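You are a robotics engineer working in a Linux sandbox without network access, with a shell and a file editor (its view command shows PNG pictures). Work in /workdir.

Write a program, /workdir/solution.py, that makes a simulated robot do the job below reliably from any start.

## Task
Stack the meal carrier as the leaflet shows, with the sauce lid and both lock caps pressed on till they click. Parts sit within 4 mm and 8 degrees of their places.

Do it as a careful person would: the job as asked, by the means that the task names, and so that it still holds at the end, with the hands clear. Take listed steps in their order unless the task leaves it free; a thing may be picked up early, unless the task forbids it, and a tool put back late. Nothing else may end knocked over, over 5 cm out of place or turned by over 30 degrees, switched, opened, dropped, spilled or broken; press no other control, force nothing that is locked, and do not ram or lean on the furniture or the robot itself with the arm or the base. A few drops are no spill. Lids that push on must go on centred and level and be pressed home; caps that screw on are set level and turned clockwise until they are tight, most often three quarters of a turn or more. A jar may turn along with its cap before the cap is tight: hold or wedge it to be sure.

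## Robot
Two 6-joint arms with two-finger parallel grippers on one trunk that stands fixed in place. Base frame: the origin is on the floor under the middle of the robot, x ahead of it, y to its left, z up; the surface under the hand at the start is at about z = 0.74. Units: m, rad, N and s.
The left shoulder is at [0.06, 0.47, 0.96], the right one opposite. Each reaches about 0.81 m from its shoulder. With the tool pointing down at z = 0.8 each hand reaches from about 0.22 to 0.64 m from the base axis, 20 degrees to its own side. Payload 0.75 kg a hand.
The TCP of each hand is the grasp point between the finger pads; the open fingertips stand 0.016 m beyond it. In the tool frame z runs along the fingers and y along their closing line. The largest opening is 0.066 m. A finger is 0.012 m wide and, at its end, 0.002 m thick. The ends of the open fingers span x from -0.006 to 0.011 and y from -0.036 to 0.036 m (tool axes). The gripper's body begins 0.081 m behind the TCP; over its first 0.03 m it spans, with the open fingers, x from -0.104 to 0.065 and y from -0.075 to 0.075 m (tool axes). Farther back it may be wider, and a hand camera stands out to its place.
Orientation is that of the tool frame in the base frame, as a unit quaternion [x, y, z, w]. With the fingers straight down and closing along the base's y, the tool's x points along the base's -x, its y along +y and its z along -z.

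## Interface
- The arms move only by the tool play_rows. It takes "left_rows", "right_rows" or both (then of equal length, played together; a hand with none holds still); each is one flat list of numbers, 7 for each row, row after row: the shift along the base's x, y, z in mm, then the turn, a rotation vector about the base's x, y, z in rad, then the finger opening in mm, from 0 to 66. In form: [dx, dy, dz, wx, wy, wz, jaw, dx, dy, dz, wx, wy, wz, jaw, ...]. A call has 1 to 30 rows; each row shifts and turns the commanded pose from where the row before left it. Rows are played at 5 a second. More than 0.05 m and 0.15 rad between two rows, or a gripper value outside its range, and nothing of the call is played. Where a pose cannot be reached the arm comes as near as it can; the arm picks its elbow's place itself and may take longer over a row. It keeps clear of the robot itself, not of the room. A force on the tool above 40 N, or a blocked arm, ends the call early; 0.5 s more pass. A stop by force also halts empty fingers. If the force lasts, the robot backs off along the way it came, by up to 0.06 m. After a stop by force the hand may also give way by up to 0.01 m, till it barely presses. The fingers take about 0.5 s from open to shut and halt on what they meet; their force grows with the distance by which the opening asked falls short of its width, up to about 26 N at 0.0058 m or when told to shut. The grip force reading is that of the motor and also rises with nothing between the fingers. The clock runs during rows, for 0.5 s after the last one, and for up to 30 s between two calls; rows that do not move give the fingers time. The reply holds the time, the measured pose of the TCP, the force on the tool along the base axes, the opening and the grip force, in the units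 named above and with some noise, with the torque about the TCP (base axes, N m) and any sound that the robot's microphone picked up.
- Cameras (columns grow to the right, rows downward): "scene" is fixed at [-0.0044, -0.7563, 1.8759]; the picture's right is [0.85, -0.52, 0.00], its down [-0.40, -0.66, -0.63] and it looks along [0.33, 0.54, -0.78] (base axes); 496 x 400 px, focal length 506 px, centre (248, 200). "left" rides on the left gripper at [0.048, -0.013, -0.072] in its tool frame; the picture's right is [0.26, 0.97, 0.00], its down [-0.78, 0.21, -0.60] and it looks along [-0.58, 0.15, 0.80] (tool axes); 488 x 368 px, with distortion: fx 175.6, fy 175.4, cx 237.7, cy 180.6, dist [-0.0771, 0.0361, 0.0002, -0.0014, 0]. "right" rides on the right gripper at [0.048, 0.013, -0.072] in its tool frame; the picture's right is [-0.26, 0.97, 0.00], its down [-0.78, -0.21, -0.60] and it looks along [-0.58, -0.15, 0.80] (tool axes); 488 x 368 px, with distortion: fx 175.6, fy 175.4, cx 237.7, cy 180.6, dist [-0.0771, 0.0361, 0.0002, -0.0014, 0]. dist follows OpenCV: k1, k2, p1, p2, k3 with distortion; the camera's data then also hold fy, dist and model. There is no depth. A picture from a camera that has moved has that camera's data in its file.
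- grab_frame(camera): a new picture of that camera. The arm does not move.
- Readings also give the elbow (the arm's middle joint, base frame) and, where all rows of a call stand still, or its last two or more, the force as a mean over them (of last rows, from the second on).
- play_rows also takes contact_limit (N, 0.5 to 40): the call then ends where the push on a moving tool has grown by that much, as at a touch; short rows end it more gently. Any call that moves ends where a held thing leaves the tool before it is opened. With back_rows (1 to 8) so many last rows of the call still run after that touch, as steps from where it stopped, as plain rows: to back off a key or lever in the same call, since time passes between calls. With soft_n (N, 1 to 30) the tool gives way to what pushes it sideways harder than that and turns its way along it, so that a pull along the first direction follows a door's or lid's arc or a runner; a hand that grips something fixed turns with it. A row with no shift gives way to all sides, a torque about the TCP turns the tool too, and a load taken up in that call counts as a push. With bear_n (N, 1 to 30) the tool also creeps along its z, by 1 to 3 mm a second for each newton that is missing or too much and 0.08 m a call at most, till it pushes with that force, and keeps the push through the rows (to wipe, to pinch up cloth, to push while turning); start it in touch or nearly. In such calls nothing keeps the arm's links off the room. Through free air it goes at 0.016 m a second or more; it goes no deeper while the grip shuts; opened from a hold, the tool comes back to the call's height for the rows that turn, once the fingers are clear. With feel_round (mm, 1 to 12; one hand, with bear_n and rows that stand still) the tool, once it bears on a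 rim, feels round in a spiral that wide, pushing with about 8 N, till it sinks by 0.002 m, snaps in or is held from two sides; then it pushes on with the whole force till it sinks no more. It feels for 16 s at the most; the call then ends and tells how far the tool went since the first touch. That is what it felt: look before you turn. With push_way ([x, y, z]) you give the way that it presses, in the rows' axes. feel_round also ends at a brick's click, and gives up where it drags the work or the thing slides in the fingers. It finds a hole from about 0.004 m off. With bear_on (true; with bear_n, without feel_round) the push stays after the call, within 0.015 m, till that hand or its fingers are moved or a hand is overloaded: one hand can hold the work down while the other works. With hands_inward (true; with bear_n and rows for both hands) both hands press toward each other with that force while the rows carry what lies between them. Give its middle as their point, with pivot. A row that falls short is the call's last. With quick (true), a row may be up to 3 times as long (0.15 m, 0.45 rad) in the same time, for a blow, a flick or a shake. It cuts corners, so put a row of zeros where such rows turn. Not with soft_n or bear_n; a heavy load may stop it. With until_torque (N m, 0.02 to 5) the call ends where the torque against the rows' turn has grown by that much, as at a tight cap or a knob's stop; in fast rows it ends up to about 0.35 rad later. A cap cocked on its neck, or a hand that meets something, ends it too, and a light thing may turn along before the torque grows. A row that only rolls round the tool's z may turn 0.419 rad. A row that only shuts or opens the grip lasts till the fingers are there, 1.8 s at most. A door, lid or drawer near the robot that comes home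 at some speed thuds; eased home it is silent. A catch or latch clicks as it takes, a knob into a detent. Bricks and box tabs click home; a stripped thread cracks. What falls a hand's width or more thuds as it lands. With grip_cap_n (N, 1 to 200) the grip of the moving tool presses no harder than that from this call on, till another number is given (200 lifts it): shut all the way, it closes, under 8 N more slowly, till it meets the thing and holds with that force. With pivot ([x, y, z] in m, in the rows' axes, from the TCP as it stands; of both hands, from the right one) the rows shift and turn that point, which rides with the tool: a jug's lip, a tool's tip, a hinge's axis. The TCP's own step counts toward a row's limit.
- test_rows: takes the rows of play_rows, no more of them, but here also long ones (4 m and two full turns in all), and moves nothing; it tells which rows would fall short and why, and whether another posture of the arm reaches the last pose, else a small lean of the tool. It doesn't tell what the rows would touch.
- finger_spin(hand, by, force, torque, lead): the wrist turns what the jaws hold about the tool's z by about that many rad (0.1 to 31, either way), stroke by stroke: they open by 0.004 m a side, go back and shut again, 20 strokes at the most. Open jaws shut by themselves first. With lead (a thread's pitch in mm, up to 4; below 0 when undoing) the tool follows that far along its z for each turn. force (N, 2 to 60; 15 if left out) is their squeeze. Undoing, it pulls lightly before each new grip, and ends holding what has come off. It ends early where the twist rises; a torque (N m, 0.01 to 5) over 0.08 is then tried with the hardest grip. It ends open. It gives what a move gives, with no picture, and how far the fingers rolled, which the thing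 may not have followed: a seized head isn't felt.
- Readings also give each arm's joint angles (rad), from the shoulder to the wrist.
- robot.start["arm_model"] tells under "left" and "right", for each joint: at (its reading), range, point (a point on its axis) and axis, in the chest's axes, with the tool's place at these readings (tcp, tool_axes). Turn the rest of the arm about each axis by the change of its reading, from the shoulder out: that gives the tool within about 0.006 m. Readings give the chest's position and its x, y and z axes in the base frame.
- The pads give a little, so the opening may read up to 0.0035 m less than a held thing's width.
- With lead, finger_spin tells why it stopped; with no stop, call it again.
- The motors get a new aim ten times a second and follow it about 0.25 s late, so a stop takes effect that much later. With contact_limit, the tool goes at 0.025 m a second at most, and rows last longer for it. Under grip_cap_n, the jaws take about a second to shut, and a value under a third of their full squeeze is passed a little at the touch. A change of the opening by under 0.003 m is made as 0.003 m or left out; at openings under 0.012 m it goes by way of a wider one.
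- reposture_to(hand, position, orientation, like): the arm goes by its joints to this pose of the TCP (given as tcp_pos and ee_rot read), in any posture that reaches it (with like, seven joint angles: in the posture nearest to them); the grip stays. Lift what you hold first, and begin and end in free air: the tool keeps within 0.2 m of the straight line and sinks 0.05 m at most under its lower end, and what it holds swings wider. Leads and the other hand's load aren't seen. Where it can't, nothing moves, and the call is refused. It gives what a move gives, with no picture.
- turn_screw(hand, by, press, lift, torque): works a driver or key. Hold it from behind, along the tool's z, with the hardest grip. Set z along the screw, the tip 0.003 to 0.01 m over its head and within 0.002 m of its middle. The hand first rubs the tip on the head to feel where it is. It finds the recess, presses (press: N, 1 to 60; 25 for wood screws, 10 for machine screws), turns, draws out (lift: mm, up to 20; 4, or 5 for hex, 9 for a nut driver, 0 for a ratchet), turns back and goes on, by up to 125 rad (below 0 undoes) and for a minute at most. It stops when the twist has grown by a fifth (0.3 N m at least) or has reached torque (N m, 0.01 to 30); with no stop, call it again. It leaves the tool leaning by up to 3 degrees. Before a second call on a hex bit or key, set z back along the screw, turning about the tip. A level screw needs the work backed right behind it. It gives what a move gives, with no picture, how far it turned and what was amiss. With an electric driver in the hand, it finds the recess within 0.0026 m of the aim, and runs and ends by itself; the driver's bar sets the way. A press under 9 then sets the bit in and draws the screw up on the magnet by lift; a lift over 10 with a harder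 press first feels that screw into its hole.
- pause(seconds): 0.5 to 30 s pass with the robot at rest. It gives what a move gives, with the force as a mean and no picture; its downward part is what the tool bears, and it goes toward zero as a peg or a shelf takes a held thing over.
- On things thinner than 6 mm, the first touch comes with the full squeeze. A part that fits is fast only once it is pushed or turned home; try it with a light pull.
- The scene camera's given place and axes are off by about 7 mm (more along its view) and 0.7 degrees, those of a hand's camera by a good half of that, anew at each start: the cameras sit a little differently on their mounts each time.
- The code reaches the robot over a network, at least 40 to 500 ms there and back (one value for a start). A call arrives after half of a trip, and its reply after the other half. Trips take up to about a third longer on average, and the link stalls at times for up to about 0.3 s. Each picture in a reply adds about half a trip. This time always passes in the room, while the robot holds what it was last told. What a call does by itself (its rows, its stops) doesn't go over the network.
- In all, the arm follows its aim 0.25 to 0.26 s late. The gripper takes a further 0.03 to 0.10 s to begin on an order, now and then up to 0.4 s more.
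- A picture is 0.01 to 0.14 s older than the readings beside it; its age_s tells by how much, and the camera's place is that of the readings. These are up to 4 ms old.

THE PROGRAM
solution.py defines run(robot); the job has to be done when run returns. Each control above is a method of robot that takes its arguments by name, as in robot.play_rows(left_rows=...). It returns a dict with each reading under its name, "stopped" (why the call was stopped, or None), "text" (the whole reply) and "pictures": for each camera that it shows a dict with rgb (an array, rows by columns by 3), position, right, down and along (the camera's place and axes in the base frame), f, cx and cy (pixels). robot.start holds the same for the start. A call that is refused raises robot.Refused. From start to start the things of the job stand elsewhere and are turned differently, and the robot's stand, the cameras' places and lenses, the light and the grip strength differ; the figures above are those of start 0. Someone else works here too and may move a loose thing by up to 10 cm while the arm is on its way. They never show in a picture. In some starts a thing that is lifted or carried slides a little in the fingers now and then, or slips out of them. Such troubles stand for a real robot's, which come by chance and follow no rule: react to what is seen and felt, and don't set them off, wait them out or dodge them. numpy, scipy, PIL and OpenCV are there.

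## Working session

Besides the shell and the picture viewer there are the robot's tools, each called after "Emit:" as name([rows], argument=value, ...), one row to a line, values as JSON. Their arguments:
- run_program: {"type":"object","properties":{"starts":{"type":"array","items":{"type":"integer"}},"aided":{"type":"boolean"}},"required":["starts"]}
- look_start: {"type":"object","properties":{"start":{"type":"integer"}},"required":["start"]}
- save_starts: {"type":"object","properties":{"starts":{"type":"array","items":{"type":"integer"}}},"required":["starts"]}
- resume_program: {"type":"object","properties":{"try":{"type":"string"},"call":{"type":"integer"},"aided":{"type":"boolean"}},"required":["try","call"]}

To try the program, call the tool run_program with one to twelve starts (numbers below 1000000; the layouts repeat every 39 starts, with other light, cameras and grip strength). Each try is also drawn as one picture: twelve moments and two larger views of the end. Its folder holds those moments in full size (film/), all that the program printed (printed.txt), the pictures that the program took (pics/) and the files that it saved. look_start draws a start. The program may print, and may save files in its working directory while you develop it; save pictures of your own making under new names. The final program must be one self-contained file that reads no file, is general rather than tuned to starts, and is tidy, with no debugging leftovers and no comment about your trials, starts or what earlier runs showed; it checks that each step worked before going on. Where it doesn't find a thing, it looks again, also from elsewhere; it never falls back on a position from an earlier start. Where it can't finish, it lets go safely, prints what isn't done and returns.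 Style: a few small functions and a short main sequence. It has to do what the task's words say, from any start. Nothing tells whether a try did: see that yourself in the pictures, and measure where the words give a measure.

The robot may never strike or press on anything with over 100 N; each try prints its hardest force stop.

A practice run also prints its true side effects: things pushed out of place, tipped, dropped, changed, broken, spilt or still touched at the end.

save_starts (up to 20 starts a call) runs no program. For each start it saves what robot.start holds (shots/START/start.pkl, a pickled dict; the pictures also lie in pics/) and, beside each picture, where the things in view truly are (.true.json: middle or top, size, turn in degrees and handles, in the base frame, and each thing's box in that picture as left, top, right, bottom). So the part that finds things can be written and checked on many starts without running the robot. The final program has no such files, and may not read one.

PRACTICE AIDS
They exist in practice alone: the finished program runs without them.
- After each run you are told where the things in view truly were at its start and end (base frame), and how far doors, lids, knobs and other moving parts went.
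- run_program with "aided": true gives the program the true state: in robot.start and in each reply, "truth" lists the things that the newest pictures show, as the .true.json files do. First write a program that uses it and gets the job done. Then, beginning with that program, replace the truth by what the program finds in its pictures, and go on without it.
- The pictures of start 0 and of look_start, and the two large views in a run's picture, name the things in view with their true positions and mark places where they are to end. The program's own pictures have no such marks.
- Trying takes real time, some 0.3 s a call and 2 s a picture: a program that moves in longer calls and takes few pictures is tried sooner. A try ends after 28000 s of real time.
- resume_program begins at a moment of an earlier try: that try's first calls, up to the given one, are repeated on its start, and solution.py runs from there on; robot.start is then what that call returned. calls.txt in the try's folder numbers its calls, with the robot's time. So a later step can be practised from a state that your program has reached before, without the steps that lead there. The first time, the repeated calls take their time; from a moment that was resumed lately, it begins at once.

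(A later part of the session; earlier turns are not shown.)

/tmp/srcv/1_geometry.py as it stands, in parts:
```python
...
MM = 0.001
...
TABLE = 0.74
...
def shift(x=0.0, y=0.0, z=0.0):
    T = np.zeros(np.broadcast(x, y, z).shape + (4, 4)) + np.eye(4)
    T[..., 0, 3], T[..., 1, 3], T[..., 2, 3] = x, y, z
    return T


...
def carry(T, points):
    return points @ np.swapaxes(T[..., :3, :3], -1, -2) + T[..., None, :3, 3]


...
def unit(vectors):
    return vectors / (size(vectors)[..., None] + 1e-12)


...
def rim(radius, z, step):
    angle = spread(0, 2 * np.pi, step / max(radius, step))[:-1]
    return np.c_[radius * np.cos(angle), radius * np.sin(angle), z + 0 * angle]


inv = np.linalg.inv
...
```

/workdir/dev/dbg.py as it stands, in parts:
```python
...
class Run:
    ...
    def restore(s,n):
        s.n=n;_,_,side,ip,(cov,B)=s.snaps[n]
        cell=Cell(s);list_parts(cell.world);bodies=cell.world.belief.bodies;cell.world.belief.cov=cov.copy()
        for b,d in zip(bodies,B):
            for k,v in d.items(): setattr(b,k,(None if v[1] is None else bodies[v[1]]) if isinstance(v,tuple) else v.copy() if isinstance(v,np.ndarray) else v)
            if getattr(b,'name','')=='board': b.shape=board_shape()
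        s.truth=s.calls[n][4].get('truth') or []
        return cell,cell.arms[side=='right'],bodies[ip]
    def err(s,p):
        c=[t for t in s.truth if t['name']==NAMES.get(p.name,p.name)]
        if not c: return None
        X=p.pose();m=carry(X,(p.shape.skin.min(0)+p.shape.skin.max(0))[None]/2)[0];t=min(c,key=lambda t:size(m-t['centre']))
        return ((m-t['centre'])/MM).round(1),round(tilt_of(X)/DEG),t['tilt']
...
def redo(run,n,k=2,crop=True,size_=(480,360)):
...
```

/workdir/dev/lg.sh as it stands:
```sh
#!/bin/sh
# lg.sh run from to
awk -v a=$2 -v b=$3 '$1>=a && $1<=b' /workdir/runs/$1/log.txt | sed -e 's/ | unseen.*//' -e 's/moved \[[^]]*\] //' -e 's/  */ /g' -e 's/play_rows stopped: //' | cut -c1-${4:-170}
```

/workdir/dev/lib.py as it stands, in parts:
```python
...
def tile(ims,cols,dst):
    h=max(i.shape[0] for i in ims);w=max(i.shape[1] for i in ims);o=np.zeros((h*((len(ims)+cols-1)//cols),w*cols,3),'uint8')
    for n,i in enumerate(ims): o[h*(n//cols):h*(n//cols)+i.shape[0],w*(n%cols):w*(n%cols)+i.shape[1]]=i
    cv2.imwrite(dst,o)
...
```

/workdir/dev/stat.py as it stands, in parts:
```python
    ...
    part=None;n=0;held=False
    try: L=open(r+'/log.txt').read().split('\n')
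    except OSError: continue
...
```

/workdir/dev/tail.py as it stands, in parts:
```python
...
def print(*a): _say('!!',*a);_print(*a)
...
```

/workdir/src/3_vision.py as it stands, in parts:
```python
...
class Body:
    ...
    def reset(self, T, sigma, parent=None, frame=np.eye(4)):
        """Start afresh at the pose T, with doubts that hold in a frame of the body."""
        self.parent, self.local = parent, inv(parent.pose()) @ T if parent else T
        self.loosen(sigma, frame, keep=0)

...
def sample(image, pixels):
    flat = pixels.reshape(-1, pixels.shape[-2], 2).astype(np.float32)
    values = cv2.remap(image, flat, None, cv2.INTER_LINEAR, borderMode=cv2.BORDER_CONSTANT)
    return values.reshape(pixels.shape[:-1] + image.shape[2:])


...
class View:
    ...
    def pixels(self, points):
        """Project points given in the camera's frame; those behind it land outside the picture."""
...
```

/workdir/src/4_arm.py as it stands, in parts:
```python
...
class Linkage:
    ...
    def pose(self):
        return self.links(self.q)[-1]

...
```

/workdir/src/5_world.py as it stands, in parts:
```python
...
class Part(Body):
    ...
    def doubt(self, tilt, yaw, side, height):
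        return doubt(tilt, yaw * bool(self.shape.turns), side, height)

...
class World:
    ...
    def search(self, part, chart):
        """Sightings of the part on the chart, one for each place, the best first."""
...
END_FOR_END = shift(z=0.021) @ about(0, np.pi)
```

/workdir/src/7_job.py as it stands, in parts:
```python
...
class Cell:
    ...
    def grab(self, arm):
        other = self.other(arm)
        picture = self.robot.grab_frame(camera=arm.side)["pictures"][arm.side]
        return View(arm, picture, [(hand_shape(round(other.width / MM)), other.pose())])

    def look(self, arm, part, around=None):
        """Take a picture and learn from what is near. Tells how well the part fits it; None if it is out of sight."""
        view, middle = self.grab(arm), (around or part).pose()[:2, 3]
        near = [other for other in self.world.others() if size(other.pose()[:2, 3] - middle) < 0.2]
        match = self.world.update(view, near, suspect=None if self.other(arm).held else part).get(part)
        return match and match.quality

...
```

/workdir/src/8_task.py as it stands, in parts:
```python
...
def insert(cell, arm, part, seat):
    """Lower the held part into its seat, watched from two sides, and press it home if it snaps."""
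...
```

```bash
cd /workdir; cat dev/dbg.py; cat dev/srch.py; ls runs/028_start22/pics | sed -n 1,10p; ls runs/028_start22/pics | wc -l; dev/lg.sh 028_start22 470 500 190
```

```text
"""restore a logged look and redo it offline"""
from lib import *
NAMES={'blue pot':'blue carrier pot','yellow pot':'yellow carrier pot','red pot':'red carrier pot','lid':'carrier lid','frame':'carrier frame','handle':'carrier handle','leaflet':'meal carrier leaflet','board':'drying board','divider':'pot divider'}
class Run:
    def __init__(s,name):
        s.dir='/workdir/runs/'+name;s.L=pickle.load(open(s.dir+'/log.pkl','rb'))
        s.calls={e[1]:e for e in s.L if e[0]=='call'};s.snaps={e[1]:e for e in s.L if e[0]=='snap'}
        s.files=dict(zip([n for n,e in s.calls.items() if e[4].get('pictures')],[f for f in sorted(glob.glob(s.dir+'/pics/*.png'),key=lambda f:int(os.path.basename(f).split('_')[0])) if '/000_' not in f]))
        s.start=next(e[4] for e in s.L if e[0]=='call' and 'clock' in e[4])
    def picture(s,n):
        (side,p),=s.calls[n][4]['pictures'].items()
        return side,dict(p,rgb=cv2.imread(s.files[n])[...,::-1])
    def grab_frame(s,camera): return {'pictures':{camera:s.picture(s.n)[1]}}
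    def restore(s,n):
        s.n=n;_,_,side,ip,(cov,B)=s.snaps[n]
        cell=Cell(s);list_parts(cell.world);bodies=cell.world.belief.bodies;cell.world.belief.cov=cov.copy()
        for b,d in zip(bodies,B):
            for k,v in d.items(): setattr(b,k,(None if v[1] is None else bodies[v[1]]) if isinstance(v,tuple) else v.copy() if isinstance(v,np.ndarray) else v)
            if getattr(b,'name','')=='board': b.shape=board_shape()
        s.truth=s.calls[n][4].get('truth') or []
        return cell,cell.arms[side=='right'],bodies[ip]
    def err(s,p):
        c=[t for t in s.truth if t['name']==NAMES.get(p.name,p.name)]
        if not c: return None
        X=p.pose();m=carry(X,(p.shape.skin.min(0)+p.shape.skin.max(0))[None]/2)[0];t=min(c,key=lambda t:size(m-t['centre']))
        return ((m-t['centre'])/MM).round(1),round(tilt_of(X)/DEG),t['tilt']
def overlay(cell,view,parts,k=2,mask=False):
    im=canvas(view,k,mask)
    for p in parts:
        T=p.pose();e,sp=view.visible(p.shape,T,cell.world.screens()+view.screens)
        if len(e)<3: continue
        rel=inv(view.pose)@T;_,px,nr,w=view.trace(e,rel);off,cl=view.nearest_edges(px,nr,1.5);sup=cl/(1+(off/.83)**2)**2
        for P,u in zip(px,sup): cv2.circle(im,tuple(int(round(x)) for x in (P+.5)*k-.5),1,(0,255,0) if u>.5 else (0,255,255) if u>.2 else (0,0,255),-1)
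        if len(sp):
            for P,u in zip(view.pixels(carry(rel,sp[:,:3])),view.colour_match(sp,rel)): cv2.drawMarker(im,tuple(int(round(x)) for x in (P+.5)*k-.5),(255,255,0) if u>.3 else (255,0,255),0,5)
    return im
def redo(run,n,k=2,crop=True,size_=(480,360)):
    cell,arm,part=run.restore(n);view=cell.grab(arm);cell.grab=lambda a:view;q=cell.look(arm,part)
    print(run.dir[-10:],n,part.name,q,run.err(part))
    im=overlay(cell,view,[part],k);raw=canvas(view,k,False)
    if crop:
        px=view.pixels(carry(inv(view.pose),part.skin()[::10]))*k;c=((px.min(0)+px.max(0))/2);w,h=size_
        x=int(np.clip(c[0]-w/2,0,im.shape[1]-w));y=int(np.clip(c[1]-h/2,0,im.shape[0]-h));im=im[y:y+h,x:x+w];raw=raw[y:y+h,x:x+w]
    cv2.putText(im,'%s %d'%(run.dir.split('start')[1],n),(4,14),0,.5,(255,255,255),1)
    return raw,im
if __name__=='__main__':
    ims=[]
    for a in sys.argv[1:]:
        r,ns=a.split(':');R=Run(r)
        for n in ns.split(','): ims.append(redo(R,int(n))[1])
    tile(ims,3,'/workdir/v/dbg.png')
"""redo a search offline: RUN name firstcall lastcall [radius]"""
from dbg import *
def setup(R,name,a,b,k=0):
    n=max(m for m in R.snaps if m<a);cell,arm,p=R.restore(n);cell.look(arm,p)
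    part=[p for p in cell.world.parts if p.name==name][k];views=[]
    for m in range(n+1,b+1):
        e=R.calls[m][4]
        if 'left_tcp_pos' in e:
            for x in cell.arms: x.read(e)
        if e.get('pictures'):
            R.n=m
            arm=cell.arms['right' in e['pictures']];v=cell.grab(arm);cell.world.update(v,cell.world.others(part));views+=[v]*(m>=a);R.truth=e.get('truth') or R.truth
    return cell,part,views
def allsearch(world,part,chart):
    results,shape,screens=[],world.assembly(part),world.screens(part)
    for poses,sigma,odds in world.guesses(part,shape,chart):
        views=[v for v in chart.views if v.covers(poses[0])]
        if views:
          for best in world.polish(shape,views,poses,sigma):
            for T in [best,best@END_FOR_END] if part.name=='lock cap' else [best]: results.append((world.rate(shape,views,T,screens),odds,T))
    return sorted(results,key=lambda r:-r[0]*r[1])
def show(cell,part,views,Ts,fn='/workdir/v/dbg.png',k=3,wh=(400,300)):
    ims=[]
    for T in [None]+Ts:
        for v in views:
            X=Ts[0] if T is None else T
            part.reset(X,np.zeros(6));im=canvas(v,k,False) if T is None else overlay(cell,v,[part],k)
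            c=v.pixels(carry(inv(v.pose),part.skin()[::10])).mean(0)*k;w,h=wh
            x=int(np.clip(c[0]-w/2,0,im.shape[1]-w));y=int(np.clip(c[1]-h/2,0,im.shape[0]-h));ims.append(im[y:y+h,x:x+w])
    tile(ims,max(len(views),2)*(2 if len(views)<3 else 1),fn)
if __name__=='__main__':
    R=Run(sys.argv[1]);name,_,k=sys.argv[2].partition('#');cell,part,views=setup(R,name,int(sys.argv[3]),int(sys.argv[4]),int(k or 0))
    last=part.pose()[:2,3];print('last',part.pose()[:3,3],part.parent and part.parent.name,[(t['centre'],t['tilt'],t['yaw']) for t in R.truth if t['name']==NAMES.get(name,name)])
    t0=time.time();r=allsearch(cell.world,part,Chart(views,last-.16,last+.16) if len(views)<3 else Chart(views))
    print('%.1f s'%(time.time()-t0))
    for q,o,T in r[:6]: print('%.2f x%.2f'%(q,o),(T[:3,3]*1000).round(),'tilt %.0f'%(tilt_of(T)/DEG),T[:3,2].round(2))
    show(cell,part,views[:4],[x[2] for x in r[:3]])
000_left.json
000_left.png
000_right.json
000_right.png
000_scene.json
000_scene.png
007_left.json
007_left.png
010_left.json
010_left.png
700
 470 846.7 look l q0.31 w27 lock cap err[-1.4 -5.4 -0.2] y0.0 t0/2 true[396 33] foot926 | q0.44 frame err[-2.3 -5.5 -0.7] y-1.1 t0/0 true[330 8] foot740
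 471 850.1 press 7 [-0.7 0.3 -0.8] [-0.7 -1.0 0.6]
 472 852.3 * None heard: snap 
 472 852.3 press 10 [-0.9 0.1 -0.1] [-0.9 -1.1 0.7]
 473 854.4 press 0 [-0.1 0.3 -0.1] [-0.0 -0.2 0.1]
 473 854.4 release
 476 857.9 look r q0.43 w40 lock cap err[-2.2 -5.1 0.2] y0.0 t0/0 true[396 33] foot925 | q0.53 frame err[-2.2 -4.4 -0.7] y-0.1 t0/0 true[330 7] foot740
 477 857.9 look l q0.40 w37 lock cap err[-2.1 -5.2 0.2] y0.0 t0/0 true[396 33] foot925 | q0.48 frame err[-2.2 -4.5 -0.7] y-0.1 t0/0 true[330 7] foot740
 477 857.9 STACK lock cap
 477 857.9 pick lock cap right tilt 0
 480 869.4 look r q0.65 w40 lock cap err[-3.2 -6.8 -8.4] y0.0 t0/0 true[410 -378] foot749
 482 872.9 look r q0.41 w50 lock cap err[-3.1 -6.8 -8.4] y0.0 t0/0 true[410 -378] foot749
 484 875.5 look r q0.31 w52 lock cap err[-3.1 -6.8 -8.4] y0.0 t0/0 true[410 -378] foot749
 485 877.1 home [-0.5 0.3 -1.5] [0.2 -0.3 0.1]
 486 878.6 width 17.6
 488 880.5 look r q0.69 w27 lock cap err[-1.5 -5.8 -4.6] y0.0 t9/1 true[413 -376] foot789
 490 885.2 look l unseen lock cap err[-1.5 -5.6 -4.6] y0.0 t9/1 true[414 -376] foot790 | q0.46 frame err[-2.1 -4.7 -0.7] y-0.0 t0/0 true[330 7] foot740
 493 892.3 look r q0.54 w26 lock cap err[-7.5 -3.9 -6.6] y0.0 t1/11 true[268 -18] foot961 | q0.26 frame err[-2.2 -4.7 -0.7] y-0.0 t0/0 true[330 7] foot740
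 494 892.3 look l q0.15 w25 lock cap err[-7.4 -4.1 -6.6] y0.0 t1/11 true[268 -18] foot961 | q0.48 frame err[-2.1 -4.9 -0.7] y0.1 t0/0 true[330 7] foot740
 497 896.5 look r q0.47 w27 lock cap err[-7.5 -4.1 -5.7] y0.0 t0/12 true[269 -21] foot946
 498 896.5 look l q0.12 w25 lock cap err[-7.4 -4.2 -5.7] y0.0 t0/12 true[269 -21] foot946 | q0.50 frame err[-2.0 -5.0 -0.7] y0.0 t0/0 true[330 7] foot740
```

```bash
cd /workdir; cat dev/lib.py; cat > dev/crop.py <<'EOF'
"""enlarged raw crops round the looked-at part: RUN:call,call"""
from dbg import *
ims=[]
for a in sys.argv[1:]:
    r,ns=a.split(':');R=Run(r)
    for n in ns.split(','):
        raw,im=redo(R,int(n),k=6,size_=(380,380))
        cv2.putText(raw,'%s %s'%(r[9:],n),(4,14),0,.5,(255,255,255),1)
        ims+=[raw]
tile(ims,4,'/workdir/v/dbg.png')
EOF
python dev/crop.py 028_start22:480,482,484,488,577,579,581,585,598,600,602,606
```

```text
import sys,glob,pickle,time,os
os.environ.setdefault('OMP_NUM_THREADS','1');os.environ.setdefault('OPENBLAS_NUM_THREADS','1')
import numpy as np,cv2
cv2.setNumThreads(1)
np.set_printoptions(precision=4,suppress=True,linewidth=200)
_src={_f:open(_f).read() for _f in sorted(glob.glob(os.environ.get('SRC','/workdir/src')+'/[0-9]_*.py'))}
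for _k in filter(None,os.environ.get('VAR','').split('+')):
    for _a,_b in eval(open('/workdir/dev/variants.txt').read())[_k]:
        assert sum(t.count(_a) for t in _src.values())==1,_a
        _src={f:t.replace(_a,_b) for f,t in _src.items()}
for _f,_t in _src.items(): exec(compile(_t,_f,'exec'))
def tile(ims,cols,dst):
    h=max(i.shape[0] for i in ims);w=max(i.shape[1] for i in ims);o=np.zeros((h*((len(ims)+cols-1)//cols),w*cols,3),'uint8')
    for n,i in enumerate(ims): o[h*(n//cols):h*(n//cols)+i.shape[0],w*(n%cols):w*(n%cols)+i.shape[1]]=i
    cv2.imwrite(dst,o)
def canvas(v,k=1,mask=True):
    im=np.ascontiguousarray(v.rgb[...,::-1])
    im=cv2.resize(im,None,fx=k,fy=k,interpolation=cv2.INTER_CUBIC)
    if mask:
        m=cv2.resize(v.free,None,fx=k,fy=k,interpolation=0).astype('uint8');c,_=cv2.findContours(m,cv2.RETR_LIST,cv2.CHAIN_APPROX_NONE);cv2.drawContours(im,c,-1,(255,0,255),1)
    return im
def dots(im,px,k=1,col=(0,255,0)):
    for p in (px+.5)*k-.5:
        x,y=int(round(p[0])),int(round(p[1]))
        if 0<=x<im.shape[1]-1 and 0<=y<im.shape[0]-1: im[y:y+1+(k>2),x:x+1+(k>2)]=col
    return im
def true_pose(t):
    c=t['centre'];return shift(c[0],c[1],t['foot_top_z'][0])@about(2,t['yaw']*DEG)
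SEATED=(.2,.6,.8,.3)
RIV=[]
def HOOK(p,v,m,r): RIV.append((p.name,type(p.parent).__name__,m.quality,r.quality*r.tint**.3,m.weight,size(r.step[3:]-m.step[3:])/MM,size(r.step[:2]-m.step[:2])/DEG))
def inspect_loosen(cell,part,base,touch):
    class C: world=cell.world;look=lambda *a:0
    inspect(C(),part,base,[0],touch)
28_start22 480 lock cap 0.6515771782154935 (array([-3.2, -6.8, -8.4]), 0, 0)
28_start22 482 lock cap 0.4086338925263667 (array([-3.1, -6.8, -8.4]), 0, 0)
28_start22 484 lock cap 0.31265550135343206 (array([-3.1, -6.8, -8.4]), 0, 0)
28_start22 488 lock cap 0.6918711411539079 (array([-1.5, -5.8, -4.6]), 9, 1)
28_start22 577 lock cap 0.4141533050865904 (array([-3.3, -6.1,  0.3]), 86, 89)
28_start22 579 lock cap 0.4013544323920455 (array([-3.4, -6.1, -0.5]), 86, 89)
28_start22 581 lock cap 0.40118932405850954 (array([-3.5, -6.1, -1.1]), 86, 89)
28_start22 585 lock cap 0.4870888578528801 (array([-2.8, -6.2, -1.6]), 86, 89)
28_start22 598 lock cap 0.6400633533058978 (array([-3.2, -7.3,  0.5]), 0, 180)
28_start22 600 lock cap 0.6767288779544169 (array([-2.9, -7.4,  0.5]), 0, 180)
28_start22 602 lock cap 0.6915682401526342 (array([-2.8, -7.8,  0.6]), 0, 180)
28_start22 606 lock cap 0.8284218157497046 (array([-2.8, -6.8,  0.8]), 0, 180)
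```

View /workdir/v/dbg.png

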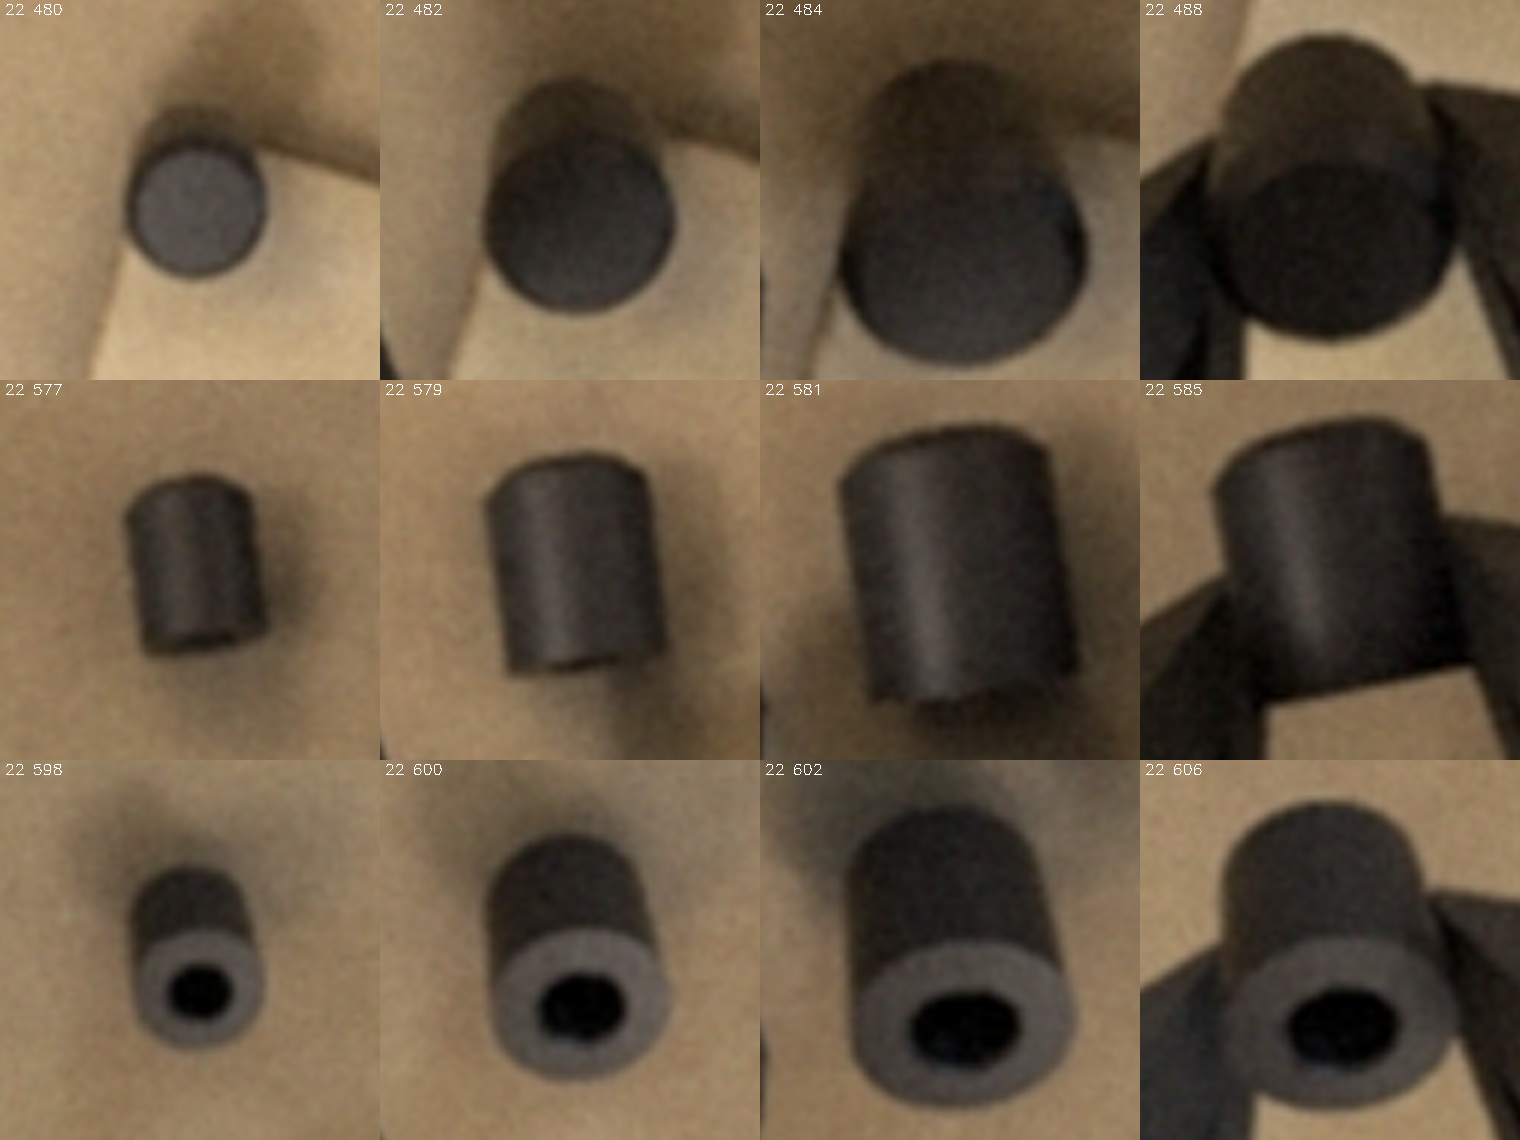

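```bash
cd /workdir; awk '$1>=592 && $1<=598' runs/028_start22/calls.txt | cut -c1-120; python dev/srch.py 028_start22 'lock cap#1' 593 596; cp v/dbg.png v/a.png; python dev/srch.py 028_start22 'lock cap#1' 668 672;  python dev/srch.py 028_start22 'lock cap#1' 571 575
```

```text
592 1066.2 s grab_frame
593 1067.8 s play_rows
594 1068.0 s grab_frame
595 1073.1 s play_rows
596 1073.3 s grab_frame
597 1081.9 s play_rows
598 1082.1 s grab_frame
last [ 0.2743 -0.221   0.7447] None [([0.396, 0.033, 0.935], 0, -3.0), ([0.278, -0.215, 0.75], 180, 118.0)]
4.7 s
0.57 x1.00 [ 271. -221.  761.] tilt 180 [ 0. -0. -1.]
0.57 x1.00 [ 271. -221.  761.] tilt 180 [ 0. -0. -1.]
0.57 x1.00 [ 271. -221.  761.] tilt 180 [ 0. -0. -1.]
0.54 x1.00 [ 271. -221.  740.] tilt 0 [0. 0. 1.]
0.54 x1.00 [ 271. -221.  740.] tilt 0 [0. 0. 1.]
0.53 x1.00 [ 271. -221.  740.] tilt 0 [0. 0. 1.]
last [ 0.3257 -0.2163  0.74  ] None [([0.396, 0.033, 0.935], 0, -3.0), ([0.329, -0.208, 0.75], 180, 114.0)]
4.2 s
0.50 x1.00 [ 323. -212.  740.] tilt 0 [0. 0. 1.]
0.49 x1.00 [ 324. -211.  740.] tilt 0 [0. 0. 1.]
0.49 x1.00 [ 324. -211.  761.] tilt 180 [ 0. -0. -1.]
0.48 x1.00 [ 323. -212.  761.] tilt 180 [ 0. -0. -1.]
0.48 x1.00 [ 324. -212.  740.] tilt 0 [0. 0. 1.]
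0.47 x1.00 [ 324. -212.  761.] tilt 180 [ 0. -0. -1.]
last [ 0.3248 -0.217   0.74  ] None [([0.396, 0.033, 0.935], 0, -3.0), ([0.321, -0.218, 0.749], 89, -42.0)]
2.2 s
0.32 x0.95 [ 313. -233.  750.] tilt 90 [0.51 0.86 0.  ]
0.29 x0.95 [ 313. -233.  750.] tilt 90 [0.45 0.89 0.  ]
0.27 x0.95 [ 324. -215.  750.] tilt 90 [-0.51 -0.86 -0.  ]
0.25 x0.95 [ 320. -213.  750.] tilt 90 [-0.34 -0.94  0.  ]
0.24 x0.95 [ 313. -233.  750.] tilt 90 [ 0.34  0.94 -0.  ]
0.22 x0.95 [ 308. -232.  750.] tilt 90 [0.96 0.29 0.  ]
```

View /workdir/v/a.png

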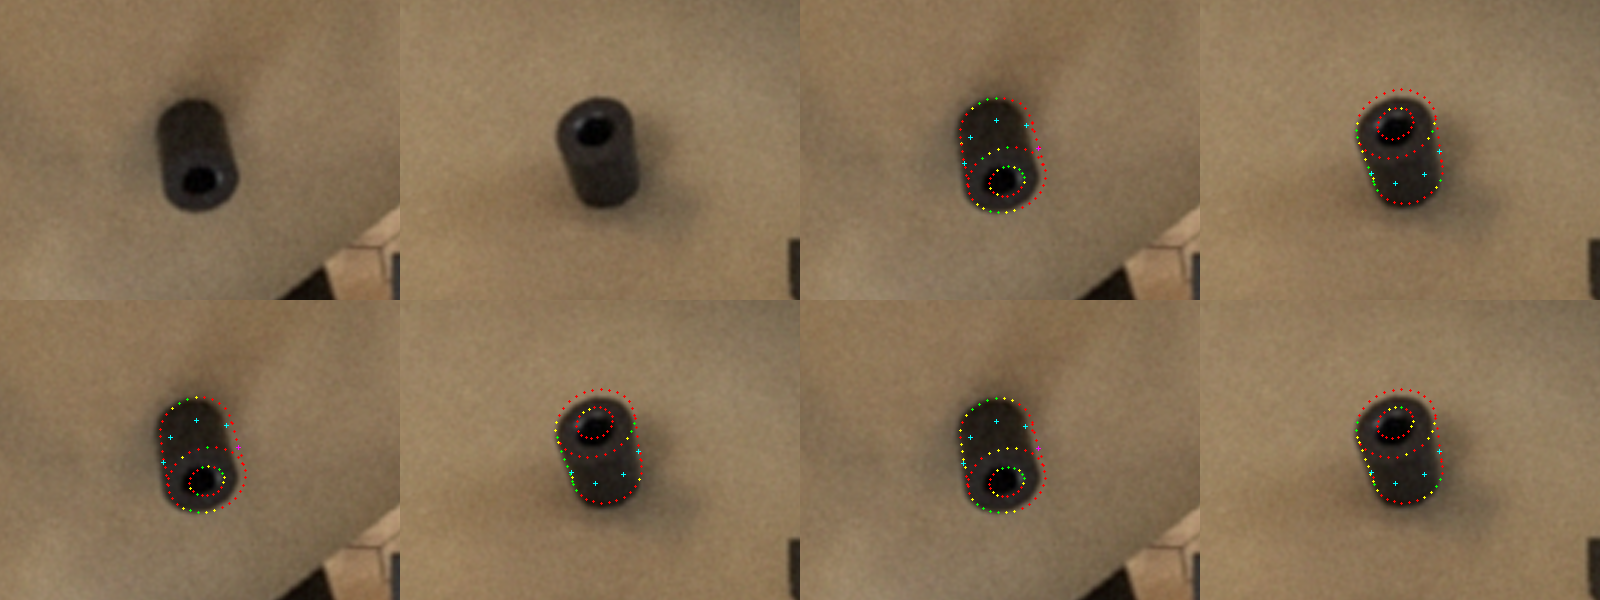

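```bash
cd /workdir; for r in runs/02[5-8]_*; do grep -H -B4 -A3 "slipped out" $r/log.txt | cut -c1-190 | sed -e 's/runs\///' -e 's/\/log.txt//' -e 's/moved \[[^]]*\] //' -e 's/  */ /g'; done; cat > dev/wq.py <<'EOF'
"""watcher quality against the true relative error"""
import sys,glob,re,numpy as np,collections
rows=collections.defaultdict(list)
for b in sys.argv[1:]:
  for f in sorted(glob.glob('/workdir/runs/%s_*/log.txt'%b)):
    held=None
    for l in open(f):
        m=re.search(r'pick (.*) (left|right) tilt',l)
        if m: held=m.group(2)[0]
        if ' release' in l: held=None
        m=re.search(r'^ *(\d+).*look (.) q([\d.]+) w(\d+) moved \[.*?\] (.*?) err\[(.*?)\].*\| q([\d.]+) (.*?) err\[(.*?)\]',l)
        if m and held and m.group(2)!=held:
            e=np.array(m.group(6).split(),float)-np.array(m.group(9).split(),float)
            rows[m.group(5)].append((float(m.group(3)),int(m.group(4)),np.hypot(*e[:2]),e[2],f.split('/')[3],int(m.group(1))))
for k,v in rows.items():
    good=[x for x in v if x[2]<2.5 and abs(x[3])<4];bad=[x for x in v if x not in good]
    print(k,len(good),np.percentile([x[0] for x in good],[0,1,5,25,50]).round(2),'bad',len(bad),[(x[0],round(x[2],1),round(x[3],1),x[4][:3]+x[4][9:],x[5]) for x in bad[:14]])
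EOF
python dev/wq.py 026 027 028
```

```text
025_start0- 321 657.8 home [0.4 -0.6 0.1] [-0.0 -0.1 -0.1]
025_start0- 322 659.5 width 17.5
025_start0- 324 661.6 look r q0.66 w115 lid err[-6.7 -6.0 1.2] y0.0 t1/0 true[313 -124] foot779 | unseen yellow pot err[-4.2 -5.6 0.6] y-1.0 t0/0 true[320
025_start0- 325 665.4 * play_rows stopped: stopped in row 5 (right hand): the held thing left the tool; the commanded pose is now the measured one heard: thud 
025_start0: 325 665.4 !! lid: it slipped out of the fingers
025_start0- 327 668.8 find lid
025_start0- 331 677.8 search lid 0.65 [315 -117 740]
025_start0- 331 677.8 STACK lid
025_start27- 356 553.8 look l q0.47 w120 red pot err[2.2 3.6 0.8] y0.4 t0/0 true[396 372] foot740 | unseen frame err[1.4 -0.9 -0.3] y0.4 t0/0 true[311 5] 
025_start27- 356 553.8 home [0.3 0.5 -1.7] [0.1 -0.3 -0.0]
025_start27- 357 555.5 width 2.0
025_start27- 358 557.0 * play_rows stopped: stopped in row 6 (left hand): the held thing left the tool; the commanded pose is now the measured one heard: None 
025_start27: 358 557.0 !! red pot: it slipped out of the fingers
025_start27- 360 559.7 find red pot
025_start27- 364 567.9 search red pot 0.52 [402 374 740]
025_start27- 364 567.9 STACK red pot
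028_start23- 376 759.1 look l q0.82 w65 red pot err[0.8 0.6 0.3] y0.1 t0/0 true[461 490] foot740 | unseen frame err[0.6 -2.4 -0.5] y-0.2 t0/0 true[313 -
028_start23- 377 761.1 home [0.8 -0.3 0.9] [-0.2 -0.2 -0.2]
028_start23- 378 762.7 width 2.3
028_start23- 379 764.6 * play_rows stopped: stopped in row 6 (left hand): the held thing left the tool; the commanded pose is now the measured one heard: None 
028_start23: 379 764.6 !! red pot: it slipped out of the fingers
028_start23- 381 768.2 find red pot
028_start23- 385 776.1 search red pot 0.50 [461 491 740] t0
028_start23- 385 776.1 STACK red pot
--
028_start23- 458 908.0 width 17.2
028_start23- 460 910.1 look l q0.58 w103 handle err[-2.1 -1.0 -0.0] y-0.3 t1/0 true[370 193] foot779 | unseen frame err[1.2 -2.0 -0.5] y0.2 t0/0 true[3
028_start23- 462 915.3 look r unseen handle err[-2.1 -0.7 -0.6] y-0.3 t2/0 true[371 192] foot780 | q0.47 frame err[1.2 -1.9 -0.5] y0.3 t0/0 true[313 -1] 
028_start23- 463 918.8 * play_rows stopped: stopped in row 5 (left hand): the held thing left the tool; the commanded pose is now the measured one heard: None 
028_start23: 463 918.8 !! handle: it slipped out of the fingers
028_start23- 465 922.5 find handle
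028_start23- 470 935.9 search handle 0.47 [297 32 914] t8 0.14 [352 215 740] t0
028_start23- 475 952.1 search handle 0.30 [382 190 740] t0
028_start24- 395 676.6 width 17.5
028_start24- 397 678.4 look r q0.59 w104 lid err[1.4 -4.4 -0.2] y0.0 t1/0 true[341 -274] foot780 | unseen red pot err[3.3 -4.2 -0.1] y0.5 t0/0 true[306 
028_start24- 399 682.9 look l unseen lid err[1.2 -5.0 0.1] y0.0 t1/1 true[342 -273] foot781 | q0.61 red pot err[3.5 -4.2 -0.2] y0.4 t0/0 true[306 -13] f
028_start24- 400 685.3 * play_rows stopped: stopped in row 5 (right hand): the held thing left the tool; the commanded pose is now the measured one heard: None 
028_start24: 400 685.3 !! lid: it slipped out of the fingers
028_start24- 402 688.6 find lid
028_start24- 407 700.6 search lid 0.39 [353 -238 740] t0
028_start24- 407 700.6 STACK lid
blue pot 50 [0.35 0.37 0.42 0.46 0.49] bad 5 [(0.56, np.float64(2.6), np.float64(2.5), '02682', 112), (0.45, np.float64(2.6), np.float64(2.4), '02682', 116), (0.6, np.float64(106.3), np.float64(25.7), '0278', 108), (0.59, np.float64(66.4), np.float64(1.6), '0278', 179), (0.65, np.float64(60.7), np.float64(2.3), '0278', 251)]
divider 49 [0.39 0.42 0.47 0.55 0.62] bad 1 [(0.43, np.float64(3.1), np.float64(0.4), '027103', 124)]
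lid 170 [0.19 0.36 0.43 0.5  0.54] bad 1 [(0.58, np.float64(2.5), np.float64(1.4), '02693', 202)]
yellow pot 66 [0.38 0.4  0.42 0.46 0.49] bad 3 [(0.52, np.float64(3.6), np.float64(0.8), '0272', 189), (0.46, np.float64(2.6), np.float64(1.1), '0272', 193), (0.47, np.float64(2.8), np.float64(1.3), '02818', 180)]
sauce tub 23 [0.22 0.22 0.26 0.55 0.62] bad 0 []
red pot 71 [0.36 0.37 0.41 0.46 0.48] bad 0 []
handle 69 [0.3  0.36 0.41 0.48 0.51] bad 8 [(0.23, np.float64(2.8), np.float64(-0.5), '02684', 467), (0.3, np.float64(3.1), np.float64(-0.8), '02684', 470), (0.25, np.float64(4.3), np.float64(-2.5), '02684', 478), (0.26, np.float64(4.0), np.float64(-3.4), '02684', 481), (0.21, np.float64(4.5), np.float64(-4.7), '02684', 492), (0.23, np.float64(4.3), np.float64(-4.9), '02684', 495), (0.2, np.float64(5.6), np.float64(-5.2), '02684', 506), (0.55, np.float64(2.6), np.float64(0.0), '02684', 547)]
lock cap 162 [0.14 0.21 0.28 0.36 0.44] bad 12 [(0.08, np.float64(3.5), np.float64(8.5), '02716', 474), (0.15, np.float64(5.4), np.float64(-5.9), '02822', 494), (0.12, np.float64(5.5), np.float64(-5.0), '02822', 498), (0.13, np.float64(6.3), np.float64(-5.3), '02822', 505), (0.18, np.float64(6.3), np.float64(-6.7), '02822', 508), (0.09, np.float64(6.0), np.float64(-6.0), '02822', 515), (0.11, np.float64(6.4), np.float64(-6.3), '02822', 518), (0.13, np.float64(6.6), np.float64(-6.1), '02822', 524), (0.09, np.float64(6.3), np.float64(-6.8), '02822', 527), (0.13, np.float64(6.8), np.float64(-7.5), '02822', 536), (0.21, np.float64(10.5), np.float64(-8.6), '02822', 543), (0.22, np.float64(6.0), np.float64(-8.1), '02822', 549)]
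sauce lid 15 [0.39 0.39 0.4  0.41 0.54] bad 0 []
```

```bash
cd /workdir; cp -r src old/src_v5; cat > /tmp/e.py <<'EOF'
import sys
sys.path.insert(0,'/workdir/dev'); from ed import sub
sub(3,'''    def covers(self, T):
''','''    def bore(self, T):
        """The evidence that a lock cap, at the pose T in the camera, shows its dark bore at its foot."""
        middle, ring = (np.median(sample(self.image, self.pixels(carry(T, rim(radius, 0, MM)))).sum(-1))
                        for radius in (2 * MM, 7 * MM))
        return max(T[:3, 2] @ unit(T[:3, 3]) - 0.25, 0) * (0.83 - middle / ring) if ring else 0

    def covers(self, T):
''')
EOF
python /tmp/e.py; cat > dev/bore.py <<'EOF'
from dbg import *
out=[]
for name in sys.argv[1:]:
    R=Run(name)
    for n in sorted(R.snaps):
        if R.snaps[n][3]<len(R.snaps[n][4][1])-2: continue
        cell,arm,part=R.restore(n)
        if part.parent: continue
        view=cell.grab(arm);cell.grab=lambda a:view;q=cell.look(arm,part)
        e=R.err(part)
        if not q or not e: continue
        T=inv(view.pose)@part.pose();s=''
        for X in (T,T@END_FOR_END):
            f=X[:3,2]@unit(X[:3,3])
            if f>0: s+=' %s facing %.2f ratio %.2f'%('foot' if X is T else 'top ',f,0.83-view.bore(X)/max(f-.25,1e-9))
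        print(name,n,'q%.2f'%q,e[1:],s)
EOF
ls runs | grep -E "^02[5-8]_start(1|17|35|74|79|95|113|40)$"; python dev/bore.py 028_start22 028_start113 026_start95 028_start19 028_start20
```

```text
025_start1
026_start113
026_start95
027_start113
028_start113
028_start22 446 q0.47 (0, 0)  top  facing 0.98 ratio 1.01
028_start22 448 q0.57 (0, 0)  top  facing 0.99 ratio 0.98
028_start22 450 q0.58 (0, 0)  top  facing 0.99 ratio 1.01
028_start22 480 q0.65 (0, 0)  top  facing 0.97 ratio 1.03
028_start22 482 q0.41 (0, 0)  top  facing 0.93 ratio 1.00
028_start22 484 q0.31 (0, 0)  top  facing 0.89 ratio 1.01
028_start22 561 q0.22 (0, 89)  top  facing 1.00 ratio 1.00
028_start22 577 q0.42 (86, 89)  top  facing 0.30 ratio 0.84
028_start22 579 q0.40 (86, 89)  top  facing 0.20 ratio 0.83
028_start22 581 q0.40 (86, 89)  top  facing 0.10 ratio 0.83
028_start22 592 q0.42 (16, 180)  top  facing 0.34 ratio 0.76
028_start22 598 q0.64 (0, 180)  top  facing 0.84 ratio 0.31
028_start22 600 q0.67 (0, 180)  top  facing 0.79 ratio 0.39
028_start22 602 q0.69 (0, 180)  top  facing 0.71 ratio 0.47
028_start22 667 q0.63 (0, 180)  top  facing 0.82 ratio 0.30
028_start22 674 q0.60 (0, 180)  top  facing 0.86 ratio 0.47
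028_start22 676 q0.62 (0, 180)  top  facing 0.79 ratio 0.53
028_start22 678 q0.61 (0, 180)  top  facing 0.71 ratio 0.54
028_start22 744 q0.58 (0, 180)  top  facing 0.84 ratio 0.50
028_start22 751 q0.59 (0, 180)  top  facing 0.85 ratio 0.51
028_start22 753 q0.62 (0, 180)  top  facing 0.80 ratio 0.52
028_start22 755 q0.59 (0, 180)  top  facing 0.72 ratio 0.53
028_start22 820 q0.67 (0, 180)  top  facing 0.78 ratio 0.31
028_start22 828 q0.56 (0, 180)  top  facing 0.86 ratio 0.50
028_start22 830 q0.63 (0, 180)  top  facing 0.79 ratio 0.53
028_start22 832 q0.62 (0, 180)  top  facing 0.71 ratio 0.49
028_start22 901 q0.65 (0, 180)  top  facing 0.84 ratio 0.32
028_start113 451 q0.68 (0, 0)  top  facing 0.85 ratio 1.01
028_start113 453 q0.74 (0, 0)  top  facing 0.78 ratio 1.00
028_start113 455 q0.71 (0, 0)  top  facing 0.69 ratio 1.00
028_start113 490 q0.54 (88, 89)  top  facing 0.32 ratio 0.89
028_start113 492 q0.50 (88, 89)  top  facing 0.19 ratio 0.83
028_start113 494 q0.43 (88, 89)  top  facing 0.06 ratio 0.83
028_start113 504 q0.41 (16, 0)  top  facing 0.32 ratio 0.79
028_start113 510 q0.74 (0, 0)  top  facing 1.00 ratio 1.04
028_start113 512 q0.70 (0, 0)  top  facing 0.99 ratio 1.02
028_start113 514 q0.68 (0, 0)  top  facing 0.96 ratio 1.00
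026_start95 464 q0.61 (0, 0)  top  facing 0.86 ratio 1.01
026_start95 466 q0.65 (0, 0)  top  facing 0.80 ratio 0.98
026_start95 468 q0.73 (0, 0)  top  facing 0.71 ratio 0.97
026_start95 526 q0.30 (87, 89)  top  facing 0.13 ratio 0.83
026_start95 537 q0.51 (88, 89)  top  facing 0.30 ratio 0.85
026_start95 539 q0.48 (88, 89)  top  facing 0.23 ratio 0.83
026_start95 541 q0.44 (89, 89)  top  facing 0.08 ratio 0.83
026_start95 552 q0.47 (16, 0)  top  facing 0.35 ratio 0.82
026_start95 558 q0.68 (0, 0)  top  facing 0.84 ratio 1.01
026_start95 560 q0.72 (0, 0)  top  facing 0.80 ratio 1.00
026_start95 562 q0.71 (0, 0)  top  facing 0.71 ratio 1.02
028_start19 79 q0.67 (0, 0)  top  facing 0.95 ratio 1.01
028_start19 81 q0.70 (0, 0)  top  facing 0.91 ratio 0.99
028_start19 83 q0.75 (0, 0)  top  facing 0.85 ratio 0.99
028_start19 94 q0.74 (0, 0)  top  facing 0.95 ratio 1.03
028_start19 493 q0.75 (0, 0)  top  facing 0.85 ratio 1.05
028_start19 495 q0.78 (0, 0)  top  facing 0.79 ratio 1.03
028_start19 497 q0.79 (0, 0)  top  facing 0.67 ratio 1.01
028_start19 528 q0.73 (0, 0)  top  facing 1.00 ratio 1.02
028_start19 530 q0.70 (0, 0)  top  facing 0.98 ratio 1.01
028_start19 532 q0.63 (0, 0)  top  facing 0.95 ratio 0.96
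028_start20 428 q0.71 (0, 0)  top  facing 0.86 ratio 1.04
028_start20 430 q0.76 (0, 0)  top  facing 0.79 ratio 1.03
028_start20 432 q0.79 (0, 0)  top  facing 0.70 ratio 1.01
028_start20 459 q0.74 (0, 0)  top  facing 0.61 ratio 1.00
028_start20 461 q0.78 (0, 0)  top  facing 0.55 ratio 1.00
028_start20 463 q0.77 (0, 0)  top  facing 0.41 ratio 1.02
```

```bash
cd /workdir; dev/lg.sh 028_start23 463 520 170 | head -40; python dev/srch.py 028_start23 handle 471 475
```

```text
 463 918.8 * stopped in row 5 (left hand): the held thing left the tool; the commanded pose is now the measured one heard: None 
 463 918.8 !! handle: it slipped out of the fingers
 465 922.5 find handle
 470 935.9 search handle 0.47 [297 32 914] t8 0.14 [352 215 740] t0
 475 952.1 search handle 0.30 [382 190 740] t0
 480 967.1 search handle 0.33 [320 56 915] t3 0.15 [244 158 740] t0
 499 1021.3 search handle 0.40 [301 -50 914] t8 0.24 [240 -504 740] t0
 504 1039.4 search handle 0.19 [278 42 906] t39
 508 1051.3 search handle
 513 1063.2 search handle 0.14 [243 162 740] t0 0.13 [242 322 740] t0
 513 1063.2 !! handle: the handle is nowhere to be seen
 513 1063.2 find handle
 517 1077.0 search handle 0.32 [328 51 913] t9 0.15 [370 210 740] t0Traceback (most recent call last):
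  File "/workdir/dev/srch.py", line 33, in <module>
    last=part.pose()[:2,3];print('last',part.pose()[:3,3],part.parent and part.parent.name,[(t['centre'],t['tilt'],t['yaw']) for t in R.truth if t['name']==NAMES.get(name,name)])
                                                                          ^^^^^^^^^^^^^^^^
AttributeError: 'Arm' object has no attribute 'name'
```

View /workdir/v/dbg.png

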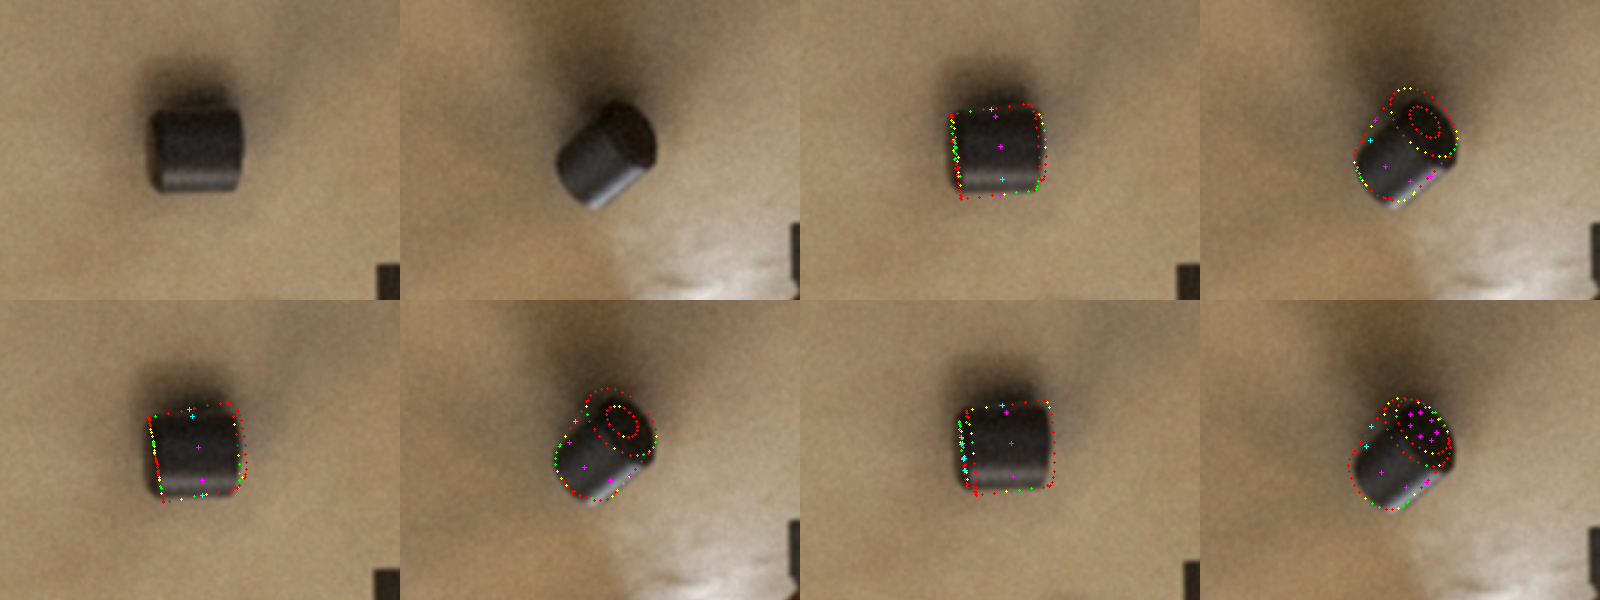

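```bash
cd /workdir; python - <<'EOF'
import sys
sys.path.insert(0,'/workdir/dev'); from ed import sub
sub('/workdir/dev/srch.py','''[k];views=[]
''','''[k];views=[]
    if isinstance(part.parent,Linkage):
        T=part.pose();part.parent.held=None;part.reset(shift(z=TABLE-T[2,3])@T,doubt(5,5,10,10))
''')
EOF
python dev/srch.py 028_start23 handle 471 475; python - <<'EOF'
import sys;sys.path.insert(0,'/workdir/dev')
from dbg import *
R=Run('028_start23')
print([t for t in R.calls[475][4]['truth'] if 'handle' in t['name']])
EOF
```

```text
last [0.3695 0.1909 0.74  ] None [([0.386, 0.206, 0.75], 96, -17.0)]
3.7 s
0.28 x1.00 [382. 189. 740.] tilt 0 [0. 0. 1.]
0.27 x1.00 [384. 188. 740.] tilt 0 [0. 0. 1.]
0.27 x1.00 [380. 190. 740.] tilt 0 [0. 0. 1.]
0.27 x1.00 [387. 188. 740.] tilt 0 [0. 0. 1.]
0.27 x1.00 [378. 190. 740.] tilt 0 [0. 0. 1.]
0.26 x1.00 [387. 188. 740.] tilt 0 [0. 0. 1.]
[{'name': 'carrier handle', 'centre': [0.386, 0.206, 0.75], 'size': [0.166, 0.024, 0.044], 'yaw': -17.0, 'tilt': 96, 'foot_top_z': [0.736, 0.765]}]
```

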